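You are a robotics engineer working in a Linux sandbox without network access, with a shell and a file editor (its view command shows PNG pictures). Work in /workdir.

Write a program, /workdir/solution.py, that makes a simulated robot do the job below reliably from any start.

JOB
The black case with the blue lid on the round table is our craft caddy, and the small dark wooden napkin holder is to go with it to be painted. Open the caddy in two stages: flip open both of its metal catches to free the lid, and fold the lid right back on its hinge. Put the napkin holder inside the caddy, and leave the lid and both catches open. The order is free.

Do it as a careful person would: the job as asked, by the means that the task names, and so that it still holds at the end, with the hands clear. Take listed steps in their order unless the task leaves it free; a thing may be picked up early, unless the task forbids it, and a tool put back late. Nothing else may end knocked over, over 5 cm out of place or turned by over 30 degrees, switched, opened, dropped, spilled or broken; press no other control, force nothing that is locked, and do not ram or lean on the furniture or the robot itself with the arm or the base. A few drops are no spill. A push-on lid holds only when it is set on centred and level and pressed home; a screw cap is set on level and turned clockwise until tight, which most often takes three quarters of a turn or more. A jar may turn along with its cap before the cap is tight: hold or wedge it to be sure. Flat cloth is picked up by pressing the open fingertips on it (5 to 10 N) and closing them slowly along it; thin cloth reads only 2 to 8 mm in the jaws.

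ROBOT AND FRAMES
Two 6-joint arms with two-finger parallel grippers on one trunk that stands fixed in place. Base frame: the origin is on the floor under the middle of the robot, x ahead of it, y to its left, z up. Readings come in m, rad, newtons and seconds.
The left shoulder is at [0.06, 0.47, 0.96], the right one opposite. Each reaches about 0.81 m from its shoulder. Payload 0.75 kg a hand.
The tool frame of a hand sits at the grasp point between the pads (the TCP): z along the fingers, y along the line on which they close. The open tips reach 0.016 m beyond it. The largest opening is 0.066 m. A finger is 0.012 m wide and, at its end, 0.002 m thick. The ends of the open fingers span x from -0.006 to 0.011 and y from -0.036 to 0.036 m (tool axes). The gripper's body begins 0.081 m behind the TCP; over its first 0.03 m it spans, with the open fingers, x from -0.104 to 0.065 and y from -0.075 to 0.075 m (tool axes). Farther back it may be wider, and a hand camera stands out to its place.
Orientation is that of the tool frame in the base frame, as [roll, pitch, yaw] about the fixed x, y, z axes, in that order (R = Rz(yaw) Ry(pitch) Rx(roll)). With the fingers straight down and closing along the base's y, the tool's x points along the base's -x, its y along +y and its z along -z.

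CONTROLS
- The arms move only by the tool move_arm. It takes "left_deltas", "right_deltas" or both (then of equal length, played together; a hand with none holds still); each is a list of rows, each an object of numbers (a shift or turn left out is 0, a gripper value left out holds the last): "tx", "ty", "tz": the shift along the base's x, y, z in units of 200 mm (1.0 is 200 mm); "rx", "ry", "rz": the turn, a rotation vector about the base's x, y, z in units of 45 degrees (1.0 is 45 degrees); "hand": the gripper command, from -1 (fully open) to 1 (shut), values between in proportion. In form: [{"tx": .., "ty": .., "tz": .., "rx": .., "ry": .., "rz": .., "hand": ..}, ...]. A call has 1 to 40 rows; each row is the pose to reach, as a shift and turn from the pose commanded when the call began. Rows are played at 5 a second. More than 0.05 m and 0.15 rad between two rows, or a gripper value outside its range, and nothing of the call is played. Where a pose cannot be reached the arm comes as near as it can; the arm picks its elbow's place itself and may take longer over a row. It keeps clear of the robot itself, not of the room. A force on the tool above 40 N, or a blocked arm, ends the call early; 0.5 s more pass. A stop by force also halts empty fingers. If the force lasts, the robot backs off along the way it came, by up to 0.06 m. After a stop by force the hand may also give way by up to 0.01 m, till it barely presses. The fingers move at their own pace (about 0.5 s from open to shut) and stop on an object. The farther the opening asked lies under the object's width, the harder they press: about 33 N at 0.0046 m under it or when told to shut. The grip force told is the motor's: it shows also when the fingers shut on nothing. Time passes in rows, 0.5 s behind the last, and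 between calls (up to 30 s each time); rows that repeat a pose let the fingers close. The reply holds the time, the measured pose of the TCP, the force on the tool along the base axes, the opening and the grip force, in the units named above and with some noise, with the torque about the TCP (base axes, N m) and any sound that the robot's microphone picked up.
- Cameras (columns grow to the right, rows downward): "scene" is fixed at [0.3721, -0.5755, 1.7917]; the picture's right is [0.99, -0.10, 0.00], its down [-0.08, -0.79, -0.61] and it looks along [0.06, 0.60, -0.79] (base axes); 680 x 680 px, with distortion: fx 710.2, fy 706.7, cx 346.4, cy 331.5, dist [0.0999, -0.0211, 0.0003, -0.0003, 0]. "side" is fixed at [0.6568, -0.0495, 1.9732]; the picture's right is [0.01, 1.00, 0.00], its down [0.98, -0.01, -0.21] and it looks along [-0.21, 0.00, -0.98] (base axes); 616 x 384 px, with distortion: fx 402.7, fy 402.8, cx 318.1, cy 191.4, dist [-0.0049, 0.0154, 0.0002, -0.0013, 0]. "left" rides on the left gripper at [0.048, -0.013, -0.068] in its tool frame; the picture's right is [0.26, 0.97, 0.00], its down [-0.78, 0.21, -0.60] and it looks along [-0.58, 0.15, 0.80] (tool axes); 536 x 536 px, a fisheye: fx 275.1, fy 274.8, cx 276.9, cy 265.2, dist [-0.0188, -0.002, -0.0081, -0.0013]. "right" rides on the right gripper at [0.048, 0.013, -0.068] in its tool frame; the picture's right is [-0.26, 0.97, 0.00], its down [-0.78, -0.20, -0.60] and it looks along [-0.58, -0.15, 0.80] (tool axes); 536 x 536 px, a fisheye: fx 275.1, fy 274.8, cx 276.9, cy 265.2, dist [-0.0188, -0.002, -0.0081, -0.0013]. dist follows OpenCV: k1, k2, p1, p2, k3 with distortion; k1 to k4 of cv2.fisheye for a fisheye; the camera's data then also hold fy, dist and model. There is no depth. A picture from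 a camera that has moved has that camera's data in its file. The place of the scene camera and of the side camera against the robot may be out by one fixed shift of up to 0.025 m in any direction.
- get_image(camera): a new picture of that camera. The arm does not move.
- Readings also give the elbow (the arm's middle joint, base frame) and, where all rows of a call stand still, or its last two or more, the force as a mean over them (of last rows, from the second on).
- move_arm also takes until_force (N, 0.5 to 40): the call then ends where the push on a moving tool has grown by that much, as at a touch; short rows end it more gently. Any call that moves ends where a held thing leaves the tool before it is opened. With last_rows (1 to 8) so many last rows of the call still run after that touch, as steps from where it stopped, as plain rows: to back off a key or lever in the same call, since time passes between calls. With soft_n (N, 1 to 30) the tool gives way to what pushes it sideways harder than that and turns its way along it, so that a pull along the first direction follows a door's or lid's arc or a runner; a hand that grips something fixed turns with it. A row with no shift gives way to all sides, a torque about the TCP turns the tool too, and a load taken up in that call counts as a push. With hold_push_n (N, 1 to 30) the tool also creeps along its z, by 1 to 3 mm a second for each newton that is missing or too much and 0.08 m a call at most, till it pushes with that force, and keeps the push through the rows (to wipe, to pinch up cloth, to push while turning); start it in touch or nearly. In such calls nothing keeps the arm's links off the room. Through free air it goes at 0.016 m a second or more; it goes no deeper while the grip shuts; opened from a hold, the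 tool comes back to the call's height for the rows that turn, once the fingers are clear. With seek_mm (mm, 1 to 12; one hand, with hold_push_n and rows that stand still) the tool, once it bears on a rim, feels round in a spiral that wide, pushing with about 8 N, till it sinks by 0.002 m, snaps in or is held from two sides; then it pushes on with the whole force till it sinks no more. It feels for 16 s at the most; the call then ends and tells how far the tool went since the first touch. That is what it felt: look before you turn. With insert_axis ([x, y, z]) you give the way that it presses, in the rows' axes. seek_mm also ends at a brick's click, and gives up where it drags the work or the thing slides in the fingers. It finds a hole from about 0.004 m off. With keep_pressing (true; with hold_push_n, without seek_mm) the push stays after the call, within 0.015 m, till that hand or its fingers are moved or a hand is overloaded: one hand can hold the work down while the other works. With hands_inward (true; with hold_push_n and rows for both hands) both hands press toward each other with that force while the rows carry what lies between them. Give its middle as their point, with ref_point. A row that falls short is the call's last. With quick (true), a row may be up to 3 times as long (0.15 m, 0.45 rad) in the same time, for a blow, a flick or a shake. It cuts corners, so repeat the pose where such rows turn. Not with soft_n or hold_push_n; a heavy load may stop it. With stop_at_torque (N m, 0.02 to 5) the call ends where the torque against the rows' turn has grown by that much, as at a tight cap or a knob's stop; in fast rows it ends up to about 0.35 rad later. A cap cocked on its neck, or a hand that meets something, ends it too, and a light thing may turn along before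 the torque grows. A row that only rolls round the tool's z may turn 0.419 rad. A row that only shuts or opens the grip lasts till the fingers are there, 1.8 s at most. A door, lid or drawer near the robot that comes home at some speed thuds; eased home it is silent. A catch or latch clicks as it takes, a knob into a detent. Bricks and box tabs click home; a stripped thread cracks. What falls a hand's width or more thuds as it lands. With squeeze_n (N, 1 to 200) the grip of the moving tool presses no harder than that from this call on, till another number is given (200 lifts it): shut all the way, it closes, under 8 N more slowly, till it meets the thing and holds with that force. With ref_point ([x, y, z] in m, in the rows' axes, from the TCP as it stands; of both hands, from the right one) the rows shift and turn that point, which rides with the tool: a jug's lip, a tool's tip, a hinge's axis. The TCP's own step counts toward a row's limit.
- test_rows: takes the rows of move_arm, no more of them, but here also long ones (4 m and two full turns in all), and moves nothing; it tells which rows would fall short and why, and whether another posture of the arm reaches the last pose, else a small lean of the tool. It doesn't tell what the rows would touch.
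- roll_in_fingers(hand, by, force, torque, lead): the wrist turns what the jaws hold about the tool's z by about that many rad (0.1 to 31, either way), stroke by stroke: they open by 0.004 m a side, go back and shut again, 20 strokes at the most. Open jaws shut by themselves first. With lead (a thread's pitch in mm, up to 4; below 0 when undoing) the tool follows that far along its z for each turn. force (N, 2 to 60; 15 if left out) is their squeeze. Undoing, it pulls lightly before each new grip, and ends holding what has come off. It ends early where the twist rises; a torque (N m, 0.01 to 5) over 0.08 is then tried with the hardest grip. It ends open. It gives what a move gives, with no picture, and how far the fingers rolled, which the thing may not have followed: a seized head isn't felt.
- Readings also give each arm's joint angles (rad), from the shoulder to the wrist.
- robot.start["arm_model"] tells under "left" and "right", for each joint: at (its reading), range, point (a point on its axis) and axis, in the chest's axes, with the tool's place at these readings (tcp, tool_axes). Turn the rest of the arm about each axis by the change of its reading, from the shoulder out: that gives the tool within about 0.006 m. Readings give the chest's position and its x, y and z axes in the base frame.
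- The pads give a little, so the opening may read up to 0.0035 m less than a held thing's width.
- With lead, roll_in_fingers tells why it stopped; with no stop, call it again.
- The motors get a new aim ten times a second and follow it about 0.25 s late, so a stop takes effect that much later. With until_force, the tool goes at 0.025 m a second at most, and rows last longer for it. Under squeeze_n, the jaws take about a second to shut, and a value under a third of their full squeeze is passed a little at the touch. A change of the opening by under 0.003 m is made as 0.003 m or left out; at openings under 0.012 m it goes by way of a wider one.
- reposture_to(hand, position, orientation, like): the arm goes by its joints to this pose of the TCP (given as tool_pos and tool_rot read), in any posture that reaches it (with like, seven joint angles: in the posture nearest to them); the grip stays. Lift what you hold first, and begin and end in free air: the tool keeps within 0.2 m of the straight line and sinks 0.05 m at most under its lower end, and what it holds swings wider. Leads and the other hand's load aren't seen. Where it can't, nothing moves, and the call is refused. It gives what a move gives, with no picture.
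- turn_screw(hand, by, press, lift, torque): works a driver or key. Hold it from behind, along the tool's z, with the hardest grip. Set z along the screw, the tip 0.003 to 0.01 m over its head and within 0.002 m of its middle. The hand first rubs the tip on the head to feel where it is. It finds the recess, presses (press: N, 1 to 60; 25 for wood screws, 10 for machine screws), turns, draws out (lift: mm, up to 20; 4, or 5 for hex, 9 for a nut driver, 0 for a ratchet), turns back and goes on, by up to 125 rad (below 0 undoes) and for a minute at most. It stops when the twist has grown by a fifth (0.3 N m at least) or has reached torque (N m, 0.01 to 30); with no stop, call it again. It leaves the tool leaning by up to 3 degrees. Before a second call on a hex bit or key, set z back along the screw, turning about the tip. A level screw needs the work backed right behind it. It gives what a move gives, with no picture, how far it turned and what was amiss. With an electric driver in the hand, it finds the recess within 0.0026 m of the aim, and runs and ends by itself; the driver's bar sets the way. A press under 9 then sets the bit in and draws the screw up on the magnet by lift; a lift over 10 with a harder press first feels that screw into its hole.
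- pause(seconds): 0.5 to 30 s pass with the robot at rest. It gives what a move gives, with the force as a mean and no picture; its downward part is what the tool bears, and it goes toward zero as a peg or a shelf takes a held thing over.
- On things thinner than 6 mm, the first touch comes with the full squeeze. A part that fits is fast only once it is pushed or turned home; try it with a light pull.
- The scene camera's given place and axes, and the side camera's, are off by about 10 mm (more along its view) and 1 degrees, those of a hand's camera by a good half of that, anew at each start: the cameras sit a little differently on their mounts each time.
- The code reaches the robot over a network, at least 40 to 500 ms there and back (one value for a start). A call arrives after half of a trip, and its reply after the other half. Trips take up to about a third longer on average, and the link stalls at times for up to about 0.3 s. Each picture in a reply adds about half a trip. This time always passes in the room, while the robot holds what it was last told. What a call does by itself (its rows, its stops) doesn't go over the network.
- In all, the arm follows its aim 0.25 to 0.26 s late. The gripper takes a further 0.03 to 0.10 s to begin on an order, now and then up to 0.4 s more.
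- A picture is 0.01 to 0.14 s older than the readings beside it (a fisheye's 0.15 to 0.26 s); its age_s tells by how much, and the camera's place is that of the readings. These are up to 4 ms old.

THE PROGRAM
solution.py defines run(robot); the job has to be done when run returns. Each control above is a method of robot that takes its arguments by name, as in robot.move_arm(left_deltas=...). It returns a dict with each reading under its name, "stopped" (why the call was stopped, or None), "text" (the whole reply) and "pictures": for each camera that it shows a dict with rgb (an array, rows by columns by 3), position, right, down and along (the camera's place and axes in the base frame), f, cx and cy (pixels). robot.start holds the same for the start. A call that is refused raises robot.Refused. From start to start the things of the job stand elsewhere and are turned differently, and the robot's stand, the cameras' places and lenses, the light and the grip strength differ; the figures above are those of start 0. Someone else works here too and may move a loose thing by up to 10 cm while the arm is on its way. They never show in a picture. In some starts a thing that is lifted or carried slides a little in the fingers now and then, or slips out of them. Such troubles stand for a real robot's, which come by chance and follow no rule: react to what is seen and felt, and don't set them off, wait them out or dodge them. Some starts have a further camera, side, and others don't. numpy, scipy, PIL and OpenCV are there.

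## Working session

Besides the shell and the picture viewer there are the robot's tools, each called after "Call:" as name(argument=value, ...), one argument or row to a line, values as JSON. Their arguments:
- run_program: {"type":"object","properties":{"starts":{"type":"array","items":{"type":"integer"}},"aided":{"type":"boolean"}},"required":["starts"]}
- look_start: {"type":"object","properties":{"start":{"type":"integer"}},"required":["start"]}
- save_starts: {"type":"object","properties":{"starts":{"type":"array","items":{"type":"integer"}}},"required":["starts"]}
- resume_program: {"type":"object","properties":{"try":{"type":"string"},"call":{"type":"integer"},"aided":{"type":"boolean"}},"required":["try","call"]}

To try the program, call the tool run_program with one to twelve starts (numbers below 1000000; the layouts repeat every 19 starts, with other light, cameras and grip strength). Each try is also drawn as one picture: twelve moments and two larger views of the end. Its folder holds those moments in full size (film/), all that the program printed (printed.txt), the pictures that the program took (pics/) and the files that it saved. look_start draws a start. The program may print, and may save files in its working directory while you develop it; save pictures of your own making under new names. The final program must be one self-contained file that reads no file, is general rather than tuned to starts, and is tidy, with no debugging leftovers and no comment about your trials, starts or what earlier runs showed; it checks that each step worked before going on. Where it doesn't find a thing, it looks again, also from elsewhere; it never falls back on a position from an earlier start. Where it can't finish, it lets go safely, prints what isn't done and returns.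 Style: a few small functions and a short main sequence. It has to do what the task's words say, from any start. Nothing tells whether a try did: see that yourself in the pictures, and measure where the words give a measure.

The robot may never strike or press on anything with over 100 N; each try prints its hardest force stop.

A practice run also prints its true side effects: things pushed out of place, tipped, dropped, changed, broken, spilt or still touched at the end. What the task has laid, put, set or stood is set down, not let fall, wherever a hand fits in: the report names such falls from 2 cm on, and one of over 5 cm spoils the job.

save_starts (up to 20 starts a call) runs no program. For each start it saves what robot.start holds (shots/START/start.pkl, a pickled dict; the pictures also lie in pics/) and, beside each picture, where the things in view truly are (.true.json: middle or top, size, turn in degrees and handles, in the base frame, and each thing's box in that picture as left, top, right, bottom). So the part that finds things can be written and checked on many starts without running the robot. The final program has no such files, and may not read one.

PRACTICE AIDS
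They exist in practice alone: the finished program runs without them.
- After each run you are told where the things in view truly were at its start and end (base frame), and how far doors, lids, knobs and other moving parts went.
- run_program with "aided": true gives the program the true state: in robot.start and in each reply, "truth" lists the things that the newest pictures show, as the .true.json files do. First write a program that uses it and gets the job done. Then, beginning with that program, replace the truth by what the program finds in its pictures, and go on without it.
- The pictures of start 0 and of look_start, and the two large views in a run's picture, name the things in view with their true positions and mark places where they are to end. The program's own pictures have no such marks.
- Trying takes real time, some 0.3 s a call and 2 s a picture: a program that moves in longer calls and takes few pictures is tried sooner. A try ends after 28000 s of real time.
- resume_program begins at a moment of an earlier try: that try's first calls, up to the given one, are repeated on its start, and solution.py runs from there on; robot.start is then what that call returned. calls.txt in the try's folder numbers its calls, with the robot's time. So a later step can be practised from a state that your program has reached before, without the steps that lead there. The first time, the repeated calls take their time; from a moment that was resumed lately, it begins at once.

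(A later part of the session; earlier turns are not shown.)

```bash
cd /workdir && cat src/1_geometry.py src/2_models.py
```

```text
"""Open the craft caddy (both catches, then the lid) and stand the napkin holder in it.

Poses are 4x4 matrices, lengths metres, angles degrees. The caddy's frame has its origin on the
table under its middle, u along its length, v from the catches to the hinge and z up.
"""
import copy
from collections import namedtuple
from itertools import product

import cv2
import numpy as np
from numpy.lib.stride_tricks import sliding_window_view
from numpy.linalg import inv, norm
from scipy.ndimage import gaussian_filter, map_coordinates
from scipy.sparse.csgraph import dijkstra
from scipy.spatial import ConvexHull
from scipy.spatial.distance import cdist
from scipy.spatial.transform import Rotation

U, V, UP = np.eye(3)
TABLE = 0.83


class Setback(Exception):
    """A step did not go as it should."""


# ---------------------------------------------------------------- geometry

def shift(p):
    """Translation(s) by p."""
    p = np.asarray(p, float)
    T = np.tile(np.eye(4), p.shape[:-1] + (1, 1))
    T[..., :3, 3] = p
    return T


def spin(axis, degrees, point=(0, 0, 0)):
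    """Rotation(s) about the unit axis through point."""
    a = np.radians(degrees)[..., None, None]
    K = np.zeros((4, 4))
    K[:3, :3] = np.cross(np.eye(3), axis)
    return shift(point) @ (np.eye(4) + np.sin(a) * K + (1 - np.cos(a)) * K @ K) @ shift(-np.asarray(point))


def pose(p, rotation):
    T = shift(p)
    T[..., :3, :3] = rotation.as_matrix()
    return T


def apply(T, points):
    return np.asarray(points) @ np.swapaxes(T[..., :3, :3], -1, -2) + (T[:3, 3] if T.ndim == 2 else T[..., None, :3, 3])


def rotvec(T):
    return Rotation.from_matrix(T[:3, :3]).as_rotvec()


def grid(*axes):
    return np.array(list(product(*axes)), float)


def level(T):
    """The upright pose on the table that is nearest to T."""
    return shift([T[0, 3], T[1, 3], TABLE]) @ spin(UP, np.degrees(np.arctan2(T[1, 0], T[0, 0])))


def between(A, B, step, turn):
    """Poses after A up to B, at most step and turn (rad) apart."""
    d, w = (B - A)[:3, 3], rotvec(B @ inv(A))
    n = int(np.ceil(max(1, norm(d) / step, norm(w) / turn)))
    t = np.arange(1, n + 1)[:, None] / n
    return list(pose(A[:3, 3] + t * d, Rotation.from_rotvec(t * w) * Rotation.from_matrix(A[:3, :3])))




# ---------------------------------------------------------------- shapes

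BACKGROUND, DARK, METAL, BLUE, IGNORED = range(5)


class Solid:
    """A convex body of one kind of surface. It is looked at from the origin."""

    def __init__(self, points, kind):
        hull = ConvexHull(points)
        self.points, self.kind, self.faces = points, kind, hull.equations
        self.planes = np.unique(hull.equations.round(7), axis=0)
        self.edges = np.array([(i, j, *np.delete(hull.simplices[i], k)) for i, row in enumerate(hull.neighbors)
                               for k, j in enumerate(row) if i < j])

    def outline(self, gap):
        """Points gap (rad) apart on the silhouette, and its outward normals."""
        front = self.faces[:, 3] > 0
        edges = self.edges[front[self.edges[:, 0]] != front[self.edges[:, 1]]]
        a, b = self.points[edges[:, 2]], self.points[edges[:, 3]]
        normals = np.cross(a, b)
        size = norm(normals, axis=1)
        normals *= (np.sign(-normals @ self.points.mean(0)) / size)[:, None]
        count = np.maximum(1, np.round(size / norm(a, axis=1) / norm(b, axis=1) / gap)).astype(int)
        i = np.repeat(np.arange(len(count)), count)
        t = (np.arange(len(i)) - (np.cumsum(count) - count)[i] + 0.5) / count[i]
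        return a[i] + t[:, None] * (b - a)[i], normals[i]

    def depth(self, rays):
        slope = rays @ self.planes[:, :3].T + 1e-13
        t = -self.planes[:, 3] / slope
        near, far = np.where(slope < 0, t, 0).max(1), np.where(slope >= 0, t, np.inf).min(1)
        return np.where(near < far, near, np.inf)


def placed(T, solids, kind=None):
    moved = [copy.copy(s) for s in solids]
    for s in moved:
        s.points, s.faces, s.planes = apply(T, s.points), s.faces @ inv(T), s.planes @ inv(T)
        s.kind = s.kind if kind is None else kind
    return moved


def rounded(a, b, z, r=0.0135):
    return np.array([(i * (a - r + r * np.cos(t)), j * (b - r + r * np.sin(t)), z)
                     for i, j, t in grid((-1, 1), (-1, 1), np.linspace(0, np.pi / 2, 4))])


HINGE, PIVOT = np.array([0, 0.106, 0.124]), np.array([0, -0.112, 0.104])
FLOOR, RIM, LID_TOP, HOOK_EDGE = 0.004, 0.123, 0.179, -0.0846
CATCHES, CATCH_OPEN, LID_OPEN = (-0.112, 0.112), 95.0, 105.0

BODY = [Solid(np.vstack([rounded(0.1933, 0.0971, 0), rounded(0.1995, 0.1037, RIM)]), DARK)] + [
    Solid(grid((u - 0.024, u + 0.024), (-0.111, -0.1), (0.092, 0.138)), IGNORED) for u in CATCHES]
LID = [Solid(np.vstack([rounded(0.2, 0.104, 0.124)] + [
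           rounded(0.1836 + 0.0146 * np.cos(t), 0.0875 + 0.0146 * np.cos(t), 0.1645 + 0.0146 * np.sin(t))
           for t in np.linspace(0.1, np.pi / 2, 4)]), BLUE),
       Solid(grid((-0.034, 0.034), (-0.1102, -0.1), (0.127, 0.133)), BLUE),
       Solid(grid((-0.068, 0.068), (-0.0103, 0.0103), (0.188, 0.1946)), METAL)] + [
    Solid(np.vstack([grid([s * 0.068], (-0.0103, 0.0103), (0.188, 0.1946)),
                     grid((s * 0.076, s * 0.084), (-0.0103, 0.0103), [LID_TOP])]), METAL) for s in (-1, 1)]
CATCH = [Solid(grid((-0.0163, 0.0163), (-0.116, -0.112), (0.102, 0.1844)), METAL),
         Solid(grid((-0.0163, 0.0163), (-0.116, HOOK_EDGE), (0.1814, 0.1844)), METAL),
         Solid(grid((-0.0103, 0.0103), (-0.131, -0.116), (0.17, 0.176)), METAL)]
HOLDER = [Solid(grid((-0.05, 0.05), y, z), DARK) for y, z in
          [((-0.025, -0.0185), (0, 0.075)), ((0.0185, 0.025), (0, 0.075)), ((-0.025, 0.025), (0, 0.006))]]
FINGER = [Solid(np.vstack([grid((-0.0006, 0.0093), (0, 0.002), [0.0153]),
                           grid((-0.0175, 0.02), (0.0044, 0.022), [-0.035])]), DARK),
          Solid(grid((-0.024, 0.03), (0.004, 0.04), (-0.085, -0.031)), IGNORED)]


def lid_turn(angle):
    return spin(U, -np.asarray(angle, float), HINGE)


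def catch_turn(u, angle):
    return shift(u * U) @ spin(U, float(angle), PIVOT)


def caddy_shape(catches, lid):
    return BODY + placed(lid_turn(lid), LID) + [s for u, a in catches.items() for s in placed(catch_turn(u, a), CATCH)]


def finger_shape(width):
    one = placed(shift(width / 2 * V), FINGER)
    return one + placed(np.diag([1.0, -1, 1, 1]), one)


# ---------------------------------------------------------------- vision

class Picture:
    """A camera picture, the camera's pose, and solids (in the camera's frame) that hide part of the view."""

    def __init__(self, data):
        self.lens, self.cover = data, []
        self.pose = pose(data["position"], Rotation.from_matrix(np.column_stack([data[k] for k in ("right", "down", "along")])))
        rgb = np.asarray(data["rgb"], np.float32)
        self.channels = {"blue": rgb[..., 2] - rgb[..., 0], "dark": -60 * np.log(rgb[..., 0] + 12)}

    def pixels(self, points):
        """Rows and columns of points given in the camera's frame."""
        lens, k = self.lens, self.lens["dist"]
        x, y, z = np.moveaxis(points, -1, 0)
        if lens["model"] == "fisheye":
            r = np.hypot(x, y) + 1e-12
            t = np.arctan2(r, z)
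            s = np.where(t < 1.07, t * np.polyval([*k[::-1], 1], t * t), 9) / r
            a, b = x * s, y * s
        else:
            x, y = x / z, y / z
            r = np.minimum(x * x + y * y, 1.5)
            s = 1 + r * (k[0] + r * (k[1] + r * k[4]))
            a, b = x * s + 2 * k[2] * x * y + k[3] * (r + 2 * x * x), y * s + k[2] * (r + 2 * y * y) + 2 * k[3] * x * y
        return [lens["fy"] * b + lens["cy"], lens["f"] * a + lens["cx"]]

    def sample(self, channel, points, blur=0):
        return map_coordinates(gaussian_filter(self.channels[channel], blur), self.pixels(points), order=1, cval=np.nan)

    def see(self, channel, points, blur=0):
        return self.sample(channel, apply(inv(self.pose), points), blur)

    def cast(self, solids, rays):
        """Which solid each ray meets first (-1: none), and its kind."""
        solids = solids + self.cover
        depths = np.array([s.depth(rays) for s in solids])
        first = np.where(np.isfinite(depths.min(0)), depths.argmin(0), -1)
        return first, np.array([s.kind for s in solids] + [BACKGROUND])[first]

    def edges(self, solids, gap):
        """Visible edge points, normals one pixel long, and the sign of the contrast across them."""
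        f = self.lens["f"]
        lines = [s.outline(gap / f) for s in solids]
        points, normals = (np.vstack(part) for part in zip(*lines))
        owner = np.repeat(np.arange(len(lines)), [len(line[0]) for line in lines])
        normals *= norm(points, axis=1)[:, None] / f
        first, kinds = self.cast(solids, np.vstack([points + k * normals for k in (-2.5, -0.3, 0.3, 3)]))
        deep, inner, outer, beyond = kinds.reshape(4, -1)
        clear = (first.reshape(4, -1)[1] == owner) & (deep == inner) & (outer == beyond) & (inner != outer)
        plain = (np.maximum(inner, outer) == BLUE) | ((inner == DARK) & (outer == BACKGROUND))
        keep = clear & plain & np.isfinite(self.sample("blue", points))
        return points[keep], normals[keep], np.sign(inner - outer)[keep]

    def search(self, channel, shape, T, moves, width):
        """T after that one of the moves which lays the shape's edges on the most contrast."""
        to_camera = inv(self.pose)
        points, normals, sign = self.edges(placed(to_camera @ T, shape), 10)
        inner, outer = (self.sample(channel, apply(to_camera @ moves @ self.pose, points + k * normals), width / 2)
                        for k in (-width, width))
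        return moves[np.nan_to_num(np.clip(sign * (inner - outer), -40, 40)).sum(1).argmax()] @ T

    def offsets(self, channel, solids, reach):
        """Edge points, their normals, how many pixels off the picture has each edge, and whether it has one."""
        points, normals, sign = self.edges(solids, 4)
        across = self.sample(channel, points[:, None] + np.arange(-reach - 3, reach + 4)[:, None] * normals[:, None])
        step = np.nan_to_num(sliding_window_view(across * sign[:, None], 7, 1) @ [0.2, 0.4, 0.4, 0, -0.4, -0.4, -0.2])
        peak = (np.minimum(step, 60 + 0.2 * step) * (1 - 0.5 * np.linspace(-1, 1, 2 * reach + 1)**2)).argmax(1)
        j = np.clip(peak, 1, 2 * reach - 1)
        a, b, c = (step[np.arange(len(j)), j + k] for k in (-1, 0, 1))
        return points, normals, j - reach + np.clip((a - c) / (2 * np.minimum(a + c - 2 * b, -1e-6)), -1, 1), (b > 14) & (peak == j)

    def fit(self, channel, shape, T, slack, centre=None, reaches=(20, 14, 9, 6, 4, 3)):
        """Lay the shape's edges on the picture's. slack: the likely turns and shifts, in the frame centre.

        Returns the pose, and the share of its visible edges that were found."""
        centre = T if centre is None else centre
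        frame, prior, total = inv(centre) @ self.pose, np.diag(np.asarray(slack) ** -2.0), np.zeros(6)
        for reach in reaches:
            points, normals, off, found = self.offsets(channel, placed(inv(self.pose) @ T, shape), reach)
            n = normals @ frame[:3, :3].T / (normals**2).sum(1)[:, None]
            J, off, x = np.hstack([np.cross(apply(frame, points), n), n])[found], off[found], np.zeros(6)
            for spread in np.maximum(0.7, 0.7 * reach * 0.6 ** np.arange(8)):
                weight = 0.2 / spread**2 / (1 + ((off - J @ x) / spread)**2)**2
                x = np.linalg.solve(J.T @ (weight[:, None] * J) + prior, J.T @ (weight * off) - prior @ total)
            total += x
            T = centre @ pose(x[3:], Rotation.from_rotvec(x[:3])) @ inv(centre) @ T
        return T, (np.abs(off - J @ x) < 1.3).sum() / (len(points) + 12)

    def likeliest(self, T, shapes, points):
        """Index of the shape that best tells which of the points (in T's frame) look blue."""
        T = inv(self.pose) @ T
        rays = apply(T, points)
        blue = self.sample("blue", rays)
        kinds = np.array([self.cast(placed(T, shape), rays)[1] for shape in shapes])
        vote = np.nan_to_num(np.clip(blue / np.nanpercentile(np.r_[blue, [60]], 90) - 0.45, -0.3, 0.3))
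        return ((kinds == BLUE) @ vote).argmax()


ON_TABLE = (1e-4, 1e-4, 0.2, 0.05, 0.05, 1e-4)


def slides(reach, step, turns=(0,), centre=(0, 0, 0)):
    """Moves over the table."""
    g = grid(*[np.arange(-reach, reach + 1e-6, step)] * 2, turns)
    return shift(g * [1, 1, 0]) @ spin(UP, g[:, 2], centre)


def find_caddy(picture):
    """Pose and match of the shut caddy, from the largest blue oblong at the height of its lid."""
    cells = grid(np.arange(0.1, 1.1, 0.008), np.arange(-0.7, 0.7, 0.008), [TABLE + 0.17]).reshape(125, -1, 3)
    blue = np.nan_to_num(np.clip(picture.see("blue", cells), 0, 40)).astype(np.float32)
    around = grid(range(-32, 33), range(-32, 33), [0]) * 0.008
    guesses = []
    for yaw in range(0, 180, 5):
        inside = (np.abs(apply(spin(UP, -yaw), around)) < (0.2, 0.104, 1)).all(1)
        score = cv2.filter2D(blue, -1, (inside / inside.sum()).reshape(65, 65), borderType=cv2.BORDER_CONSTANT)
        guesses.append((score.max(), yaw, cells.reshape(-1, 3)[score.argmax()]))
    _, yaw, middle = max(guesses, key=lambda g: g[0])
    shape, fits = caddy_shape(dict.fromkeys(CATCHES, 0), 0), []
    for T in level(shift(middle)) @ spin(UP, [yaw, yaw + 180]):
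        T = picture.search("blue", shape, T, slides(0.04, 0.008, (-8, -4, 0, 4, 8), middle), 6)
        fits.append(picture.fit("blue", shape, T, (0.02, 0.02, 0.1, 0.03, 0.03, 0.02)))
    return max(fits, key=lambda f: f[1])


def find_holder(picture, caddy, slack):
    """Pose and match of the likeliest napkin holder: a dark shape with brighter table round it."""
    spots = grid(np.arange(0.3, 0.9, 0.008), np.arange(-0.6, 0.62, 0.008), [TABLE])
    spots = spots[(np.abs(apply(inv(caddy), spots)) > (0.21, 0.115, 1)).any(1)]
    table = np.nanpercentile(picture.see("dark", spots), 35)
    spots = spots[picture.see("dark", spots + 0.02 * UP, 1) > table + 30]
    poses = (shift(spots)[:, None] @ spin(UP, np.arange(0, 180, 15))).reshape(-1, 4, 4)
    inner = grid(np.linspace(-0.042, 0.042, 4), (-0.02, 0.02), (0.008, 0.038, 0.066))
    outer = np.vstack([grid(np.linspace(-0.05, 0.05, 4), (-0.036, 0.036), (0, 0.08)), grid((-0.061, 0.061), (-0.02, 0.02), (0, 0.08))])
    inside, outside = (np.clip(np.nan_to_num(picture.see("dark", apply(poses, p), 1) - table, nan=30), 15, 55) for p in (inner, outer))
    score = 2 * inside.mean(1) - outside.mean(1)
    fits = [(None, 0)]
    while len(fits) < 7 and len(score):
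        T = poses[score.argmax()]
        T, match = picture.fit("dark", HOLDER, T, slack, reaches=(8, 6, 4, 3))
        fits.append((T, match * np.mean(picture.see("dark", apply(T, inner)) > table + 30)))
        others = norm(poses[:, :3, 3] - poses[score.argmax(), :3, 3], axis=1) > 0.012
        poses, score = poses[others], score[others]
    return max(fits, key=lambda f: f[1])
```

```bash
cd /workdir && cat src/3_planning.py
```

```text
# ---------------------------------------------------------------- kinematics and clearance

SHOULDER = {"left": np.array([0.06, 0.47, 0.96]), "right": np.array([0.06, -0.47, 0.96])}
OTHER = {"left": "right", "right": "left"}
UPPER_ARM, FOREARM, WRIST = 0.3058, 0.3, 0.2
PARKED = np.array([0, -19, 62, 0, 104, 0.0])
DOWN = spin(V, 180.0)
WIDE = 0.066
IMPOSSIBLE = 100

Plan = namedtuple("Plan", "cost side path")


def joints(side, T):
    """Joint angles that put the tool at T, and the distance from shoulder to wrist."""
    w = T[..., :3, 3] - WRIST * T[..., :3, 2] - SHOULDER[side]
    stretch = norm(w, axis=-1)
    d = np.clip(stretch, 0.05, UPPER_ARM + FOREARM - 1e-4)
    waist = np.degrees(np.arctan2(w[..., 1], w[..., 0]))
    lift = np.degrees(np.arccos(w[..., 2] / stretch) - np.arccos((UPPER_ARM**2 + d**2 - FOREARM**2) / (2 * UPPER_ARM * d)))
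    elbow = np.degrees(np.arccos((d**2 - UPPER_ARM**2 - FOREARM**2) / (2 * UPPER_ARM * FOREARM)))
    M = spin(V, -lift - elbow) @ spin(UP, -waist) @ T
    wrist = np.degrees([np.arctan2(M[..., 1, 2], M[..., 0, 2]), np.arccos(np.clip(M[..., 2, 2], -1, 1)),
                        np.arctan2(M[..., 2, 1], -M[..., 2, 0])])
    return np.stack([waist, lift, elbow, *wrist], -1), stretch


def links(side, q):
    """Poses of elbow and tool at the joint angles q."""
    q = np.moveaxis(q, -1, 0)
    elbow = shift(SHOULDER[side]) @ spin(UP, q[0]) @ spin(V, q[1]) @ shift(UPPER_ARM * UP) @ spin(V, q[2])
    return elbow, elbow @ shift(FOREARM * UP) @ spin(UP, q[3]) @ spin(V, q[4]) @ spin(UP, q[5]) @ shift(WRIST * UP)


def ridges(width, depths):
    """Points on the outer edges of the fingers, so far behind their ends."""
    return np.array([(x, s * (width / 2 + 0.002 + 0.4 * d), 0.0155 - d) for d in depths for s in (-1, 1)
                     for x in (-0.0006 - 0.33 * d, 0.0093 + 0.22 * d)])


def hand_points(width, free_depth):
    """Points that outline the hand, leaving out the fingers' last free_depth."""
    half = max(0.06, width / 2 + 0.042)
    return np.vstack([ridges(width, np.linspace(free_depth, 0.07, 4)),
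                      grid(np.linspace(-0.04, 0.035, 4), np.linspace(-half, half, 6), [-0.111, -0.072]),
                      grid([-0.104, -0.075], [-0.023, 0.023], [-0.13, -0.105, -0.081]),
                      grid([0.065], [-0.03, 0, 0.03], [-0.085, -0.06])])


def distance(points, blocks):
    """Distance from points (..., n, 3) to the nearest of the blocks, each a pose and two corners."""
    nearest = np.inf
    for T, low, high in blocks:
        p = apply(inv(T), points)
        x, y, z = np.moveaxis(np.maximum(low - p, p - high), -1, 0)
        outside = np.sqrt(np.maximum(x, 0)**2 + np.maximum(y, 0)**2 + np.maximum(z, 0)**2)
        nearest = np.minimum(nearest, outside + np.minimum(np.maximum(np.maximum(x, y), z), 0))
    return nearest


def excess(x, easy, limit):
    """A cost that grows from 0 at easy to 1 at limit, and steeply beyond."""
    e = np.maximum((x - easy) / (limit - easy), 0)
    return e**2 + np.where(e > 1, IMPOSSIBLE, 0)


def strain(side, paths):
    """How near each path (..., poses, 4, 4) comes to the limits of the arm."""
    q, stretch = joints(side, paths)
    jump = np.abs(np.diff(q, axis=-2, prepend=q[..., :1, :])).max(-1)
    terms = [3 * excess(stretch, 0.53, 0.593), excess(stretch, 0.26, 0.19), excess(q[..., 1], 68, 79),
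             excess(q[..., 4], 35, 14), excess(q[..., 4], 105, 120), excess(jump, 50, 100),
             excess(np.abs(q[..., 3]), 120, 165), excess(np.abs(q[..., 5]), 120, 165)]
    return sum(t.max(-1) for t in terms)


def arm_gap(side, paths, blocks):
    """Clearance of forearm and wrist at each pose."""
    elbow, _ = links(side, joints(side, paths)[0])
    spine = [apply(elbow, np.outer(np.linspace(0, FOREARM, 7), UP)), apply(paths, np.outer([-0.17, -0.14], UP))]
    return distance(np.concatenate(spine, -2), blocks).min(-1) - 0.04


def room(side, paths, blocks, hand, margin=0.025):
    """Clearance at each pose, in margins; the nearer the fingertips, the less of it is needed."""
    wanted = np.clip(0.2 * np.abs(hand[:, 2] - 0.0155), 0.005, margin)
    return np.minimum((distance(apply(paths, hand), blocks) / wanted).min(-1), arm_gap(side, paths, blocks) / margin)


def costs(side, paths, blocks, width, preference=0.0):
    """The cost of each path; clearance is only worked out for paths within reach."""
    cost = strain(side, paths) + preference
    good = cost < IMPOSSIBLE
    if good.any():
        cost[good] += 3 * excess(room(side, paths[good], blocks, hand_points(width, 0.025)).min(-1), 1, 0.15)
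    return cost


def best(paths, blocks, width, preference, sides=tuple(SHOULDER)):
    found = {side: costs(side, paths, blocks, width, preference) for side in sides}
    return min((Plan(c.min(), side, paths[c.argmin()]) for side, c in found.items()), key=lambda p: p.cost)


def obstacles(caddy, catches, lid, holder=None, clutter=0.04):
    """Blocks that the arms keep clear of; lid is one angle, or one for each pose of a path."""
    base = np.eye(4)
    blocks = [(base, (-9, -9, -9), (9, 9, TABLE + clutter)), (base, (-9, -9, -9), (0.21, 9, 0.9)), (base, (0.2, 0.62, -9), (9, 9, 9))]
    if holder is not None:
        blocks += [(holder, (-0.05, -0.025, 0), (0.05, 0.025, 0.075))]
    if caddy is not None:
        top = caddy @ lid_turn(lid)
        blocks += [(top, (-0.2, -0.102, 0.124), (0.2, 0.104, LID_TOP)), (top, (-0.08, -0.01, LID_TOP), (0.08, 0.01, 0.195))]
        blocks += [(caddy, (a, c, 0), (b, d, RIM)) for a, b, c, d in
                   [(-0.2, 0.2, -0.104, -0.095), (-0.2, 0.2, 0.095, 0.106), (-0.2, -0.191, -0.1, 0.1), (0.191, 0.2, -0.1, 0.1)]]
        blocks += [(caddy @ catch_turn(u, a), (-0.016, -0.13, 0.1), (0.016, HOOK_EDGE, 0.184)) for u, a in catches.items()]
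    return blocks


def detours(side, T):
    """Joint angles near T that are drawn back, sideways or up."""
    q = joints(side, T)[0]
    home = (SHOULDER[side] - T[:3, 3]) * [1, 1, 0]
    home /= norm(home)
    ways = np.array([UP, home, -T[:3, 2], 0.7 * (home + UP), np.cross(UP, home), np.cross(home, UP)])
    moved = shift(np.vstack([0.07 * ways, 0.16 * ways])) @ T
    drawn = [q + k * (PARKED - q) * [0, 1, 1, 0, wrist, 0] for k, wrist in ((0.5, 0), (1, 0), (1, 1))]
    return [*joints(side, moved[strain(side, np.stack([moved, [T] * len(moved)], 1)) < IMPOSSIBLE])[0], *drawn]


def route(side, start, goal, blocks, hand):
    """The shortest way by the joints from start to goal that keeps the hand's points well clear of the blocks."""
    def gap(poses):
        return np.minimum(distance(apply(poses, hand), blocks).min(-1), arm_gap(side, poses, blocks))

    ends = np.array([start, goal])
    for extra in ([], detours(side, start) + detours(side, goal)):
        nodes = np.array([*joints(side, ends)[0], *extra])
        i, j = np.triu_indices(len(nodes), 1)
        legs = links(side, np.linspace(nodes[i], nodes[j], 13, axis=1))[1]
        from_ends = norm(legs[..., None, :3, 3] - ends[:, :3, 3], axis=-1)
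        lack = np.maximum(np.minimum(0.06, (gap(ends) + 0.3 * from_ends).min(-1)) - gap(legs), 0)
        if lack.max() < 0.003:
            break
    length = 0.02 + norm(np.diff(legs[..., :3, 3], axis=1), axis=-1).sum(1) + 0.001 * np.abs(nodes[i] - nodes[j]).max(1)
    graph = np.zeros((len(nodes), len(nodes)))
    graph[i, j] = length * (1 + 30 * lack.mean(1)) + 1500 * lack.max(1)**2
    before = dijkstra(graph, directed=False, indices=1, return_predecessors=True)[1]
    chain = [0]
    while chain[-1] != 1:
        chain.append(before[chain[-1]])
    return links(side, np.vstack([np.linspace(nodes[a], nodes[b], 11)[1:] for a, b in zip(chain, chain[1:])]))[1]


# ---------------------------------------------------------------- the manoeuvres, in the caddy's frame

TIP = np.array([0.0045, 0, 0.0155])
CLOSED_TIP = ridges(0, np.linspace(0, 0.03, 31))


def release_path(u, skew, lean, roll):
    """Above the catch, then shut fingertips on the lid right behind its hook, the outer one tilted up."""
    R = spin(UP, skew) @ spin(U, -11.0) @ spin(V, lean) @ DOWN @ spin(UP, roll)
    points = apply(R, CLOSED_TIP)
    low = points[:, 2].min()
    beside_hook = points[points[:, 2] < low + 0.005]
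    x, y, _ = beside_hook[beside_hook[:, 1].argmin()]
    on_lid = shift([u - x - 0.01 * np.sin(np.radians(skew)), HOOK_EDGE + 0.007 - y, LID_TOP - low]) @ R
    return shift([(0, -0.03, 0.025) - 0.06 * R[:3, 2], (0, 0, 0.013), (0, 0, 0)]) @ on_lid


def fold_path(u, lean, outward, roll):
    """Two strokes: against the hook to open it half way, then down the inside of its plate."""
    R = spin(U, outward) @ spin(V, lean) @ DOWN @ spin(UP, roll)
    corners = apply(R, CLOSED_TIP[:4])
    tip = corners.mean(0) * [1, 1, 0] + corners.min(0) * UP
    way = [(-0.085, 0.195), (-0.085, 0.179), (-0.114, 0.178), (-0.135, 0.173), (-0.155, 0.162), (-0.15, 0.195),
           (-0.122, 0.19), (-0.125, 0.16), (-0.145, 0.143), (-0.16, 0.122), (-0.164, 0.088), (-0.155, 0.17)]
    way = np.array([(u, v, z) for v, z in way]) - tip
    above = way[0] + (0, -0.035, 0.01) - 0.06 * R[:3, 2]
    return shift([above, *way, above]) @ R


LIP_ANGLES = np.array([0, 0, 0, 0, 8, 18, 30, 42, 54, 66, 78, 86.0])


def lip_path(u, yaw, swing, pitch, roll):
    """Shut fingertips under the lid's lip, pressed lightly into its corner while the lid swings up."""
    t = np.minimum(LIP_ANGLES / 70, 1)
    R = spin(UP, yaw + t * swing) @ spin(U, 90 - pitch - 8 * t) @ DOWN @ spin(UP, roll + 90)
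    lid = lid_turn(LIP_ANGLES)
    points = apply(inv(lid) @ R, CLOSED_TIP) - inv(lid)[:, None, :3, 3]
    front = points[..., 1].max(1)
    top = np.where(points[..., 1] > front[:, None] - 0.006, points[..., 2], -1).max(1)
    inward = np.interp(LIP_ANGLES, [0, 42, 54, 78], [0.002, 0.008, 0.014, 0.035])
    where = np.column_stack([u - points[:, :4, 0].mean(1), -0.104 + inward - front, 0.127 - top])
    where[:3] += [(0, -0.05, 0.04), (0, -0.022, -0.012), (0, 0, -0.012)]
    R[:, :3, 3] = apply(lid, where[:, None])[:, 0]
    return R


def handle_grip(u, lean, rock, roll, back):
    """Fingers across the carrying handle, or so far back from there."""
    return (shift([u, 0, 0.1913]) @ spin(U, rock) @ spin(V, lean) @ DOWN @ spin(UP, roll)
            @ shift(np.multiply.outer(0.011 - back, UP) - TIP))


HANDLE_ANGLES = np.array([0, 0, 0, 10, 25, 40, 55, 70, 85, 103, LID_OPEN])


def handle_path(u, lean, lean_end, lead, roll):
    """The lid swung by its handle; the hand turns less than the lid, so that the bar rocks in the jaws."""
    t = np.minimum(HANDLE_ANGLES / 85, 1)
    rock = -lead + t * (lead + 18) + (HANDLE_ANGLES > 85) * 12
    back = np.array([0.085, 0.04, 0, 0, 0, 0, 0, 0, 0, 0, 0.05])
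    return lid_turn(HANDLE_ANGLES) @ handle_grip(u, lean + t * (lean_end - lean), rock, roll, back)


def plan_release(caddy, catches, u, holder):
    options = grid(range(-30, 31, 10), range(-32, 33, 8), (0, 180))
    paths = caddy @ np.array([release_path(u, *o) for o in options])
    others = {k: a for k, a in catches.items() if k != u}
    camera_under = np.maximum(-paths[:, 0, 2, 0], 0)
    return best(paths, obstacles(caddy, others, 0.0, holder), 0.02, ((options[:, :2] / (20, 35))**2).sum(1) + 3 * camera_under)


def plan_fold(caddy, catches, u, holder):
    options = grid(range(-54, 55, 6), (-6, 0, 8, 16, 24), (0, 90, 180, 270))
    paths = caddy @ np.array([fold_path(u, *o) for o in options])
    others = {k: a for k, a in catches.items() if k != u}
    return best(paths, obstacles(caddy, others, 0.0, holder), 0,
                (options[:, 0] / 50)**2 + (options[:, 1] / 30)**2 + options[:, 2] % 180 / 180)


def plan_lip(caddy, catches, holder, sides):
    options = grid((-0.014, 0, 0.014), range(-40, 41, 10), (-30, 0, 30), (8, 16), (0, 90, 180, 270))
    paths = caddy @ np.array([lip_path(*o) for o in options])
    blocks = obstacles(caddy, catches, np.where(LIP_ANGLES > 50, LID_OPEN, LIP_ANGLES), holder)
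    return best(paths, blocks, 0, ((options[:, :4] / (0.02, 35, 50, 14))**2).sum(1), sides)


def plan_handle(caddy, catches, holder, sides):
    options = grid((-0.035, 0, 0.035), range(-48, 49, 8), range(-48, 49, 8), (0, 12), (0, 180))
    u, lean, lean_end, lead = options[:, :4].T
    sensible = (np.abs(lean - lean_end) <= 24) & (u * lean >= 0)
    preference = (u / 0.06)**2 + (lean / 60)**2 + ((lean - lean_end) / 40)**2 + (lead / 25)**2
    paths = caddy @ np.array([handle_path(*o) for o in options[sensible]])
    return best(paths, obstacles(caddy, catches, HANDLE_ANGLES, holder), 0.03, preference[sensible], sides)


def plan_slide(caddy, target):
    """Down on the handle, across to where the caddy is to stand, and up again."""
    options = grid((-0.04, 0, 0.04), range(-48, 49, 8), range(-24, 25, 8), (0, 180))
    grips = np.array([handle_grip(*o, np.array([0.085, 0.04, 0, 0, 0.06])) for o in options])
    stands = np.array([caddy] * 3 + [target] * 2)
    return best(stands @ grips, obstacles(stands, {}, 0.0), 0.03, ((options[:, :3] / (0.06, 60, 20))**2).sum(1))


def plan_view(side, eye, point, blocks):
    """A pose from which the hand camera looks down on the point."""
    options = grid((0.24, 0.32, 0.42), range(0, 360, 20), (10, 25, 40, 55), range(-90, 91, 45))
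    far, around, tilt, roll = options.T
    cameras = (shift(point) @ spin(UP, around) @ spin(V, tilt) @ shift(np.outer(far, UP)) @ DOWN
               @ spin(UP, roll + 90) @ spin(U, -12.0))
    return best((cameras @ eye)[:, None], blocks, WIDE, (far / 0.3)**2 + (tilt / 45)**2, [side])


# ---------------------------------------------------------------- the napkin holder's way, in its own frame

GRIPS = grid(range(-75, 76, 15), (-1, 1), (0, 180))
AJAR = 0.04


def plate_grips(back=0.0, lean=1.0):
    """Fingers on one plate of the holder, leaning along it; or so far back, and with that share of the lean."""
    where = np.column_stack([-0.028 * np.clip(GRIPS[:, 0] / 30, -1, 1), 0.0218 * GRIPS[:, 1], np.full(len(GRIPS), 0.058)])
    return shift(where) @ spin(V, -lean * GRIPS[:, 0]) @ DOWN @ spin(UP, GRIPS[:, 2]) @ shift(-back * UP)


def pick_paths(holder):
    """For each grip: a look from above, in front of the plate, on it, and lifted."""
    ways = [plate_grips(0.095, 0.5), plate_grips(0.055), plate_grips(), shift(0.04 * UP) @ plate_grips()]
    return holder @ np.stack(ways, 1)


def place_paths(caddy, grip):
    """Ways down to the caddy's floor for a holder gripped so, and how near a wall each leaves it."""
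    spots = grid(np.linspace(-0.125, 0.125, 11), (-0.04, -0.02, 0, 0.02, 0.04), [FLOOR], range(0, 360, 15))
    stands = shift(spots[:, :3]) @ spin(UP, spots[:, 3])
    gap = ((0.19, 0.094) - np.abs(apply(stands, grid((-0.05, 0.05), (-0.025, 0.025), [0])))[..., :2]).min((1, 2))
    roomy = gap > 0.02
    return caddy @ shift(np.outer((0.15, 0.075, 0), UP)) @ stands[roomy, None] @ grip, excess(gap[roomy], 0.045, 0.02)


def plan_place(side, caddy, grip, blocks):
    paths, preference = place_paths(caddy, grip)
    return best(paths, blocks, 0.03, preference, [side])


def pair_costs():
    """How near two hands come to each other, for each pair of grips."""
    hands = apply(plate_grips(), hand_points(0.03, 0))
    gaps = np.array([[cdist(a, b).min() for b in hands] for a in hands])
    return 3 * excess(gaps, 0.055, 0.03) + IMPOSSIBLE * (np.abs(GRIPS[:, :1] - GRIPS[:, 0]) < 85)


PAIR_COSTS = pair_costs()


def meeting_places(caddy, blocks):
    """Poses of the holder in the air where it may change hands, and how little each is liked."""
    spots = grid((0.36, 0.42, 0.48, 0.54), np.arange(-0.16, 0.25, 0.08), TABLE + np.array([0.06, 0.17, 0.26]), range(0, 360, 30))
    stands = shift(spots[:, :3]) @ spin(UP, spots[:, 3])
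    clear = distance(apply(stands, np.vstack([s.points for s in HOLDER])), blocks).min(1) > 0.035
    return stands[clear], (4 * (spots[:, 2] - TABLE) + (norm(spots[:, :2] - caddy[:2, 3], axis=1) / 0.2)**2)[clear]


def meeting_costs(side, stands, blocks, wanted):
    """The cost of each wanted grip at each meeting place."""
    cost = np.full((len(GRIPS), len(stands)), float(IMPOSSIBLE))
    ways = np.stack([plate_grips(0.07), plate_grips()], 1)
    for i in np.flatnonzero(wanted):
        cost[i] = costs(side, stands[:, None] @ ways[i], blocks, AJAR)
    return cost


def plan_delivery(side, caddy, catches, wanted):
    """For each wanted grip of that hand: the cost of getting the holder into the open caddy,
    and the other hand's grip and the meeting place if it has to change hands."""
    blocks = obstacles(caddy, catches, LID_OPEN, clutter=0)

    def placing(hand, which):
        return np.array([plan_place(hand, caddy, g, blocks).cost if w else IMPOSSIBLE for g, w in zip(plate_grips(), which)])

    plans = [(cost, None, None) for cost in placing(side, wanted)]
    if min(p[0] for p in plans) > HANDOVER:
        taking = placing(OTHER[side], PAIR_COSTS[wanted].min(0) < IMPOSSIBLE)
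        stands, dislike = meeting_places(caddy, blocks)
        give = meeting_costs(side, stands, blocks, wanted) + dislike + HANDOVER
        take = meeting_costs(OTHER[side], stands, blocks, taking < IMPOSSIBLE) + taking[:, None]
        for i in np.flatnonzero(wanted):
            total = give[i] + take + PAIR_COSTS[i, :, None]
            j, k = np.unravel_index(total.argmin(), total.shape)
            plans[i] = min(plans[i], (total[j, k], j, stands[k]), key=lambda p: p[0])
    return plans


HANDOVER = 4


def pick_costs(side, caddy, catches, lid, holder):
    return costs(side, pick_paths(holder), obstacles(caddy, catches, lid, clutter=0), AJAR, (GRIPS[:, 0] / 70)**2)


def plan_pick(caddy, catches, lid, holder):
    """The cost, hand and grip that serve best for the holder's whole way."""
    plans = [(IMPOSSIBLE, None, None)]
    for side in SHOULDER:
        cost = pick_costs(side, caddy, catches, lid, holder)
        if cost.min() < IMPOSSIBLE:
            cost += [p[0] for p in plan_delivery(side, caddy, catches, cost < IMPOSSIBLE)]
            plans.append((cost.min(), side, cost.argmin()))
    return min(plans, key=lambda p: p[0])
```

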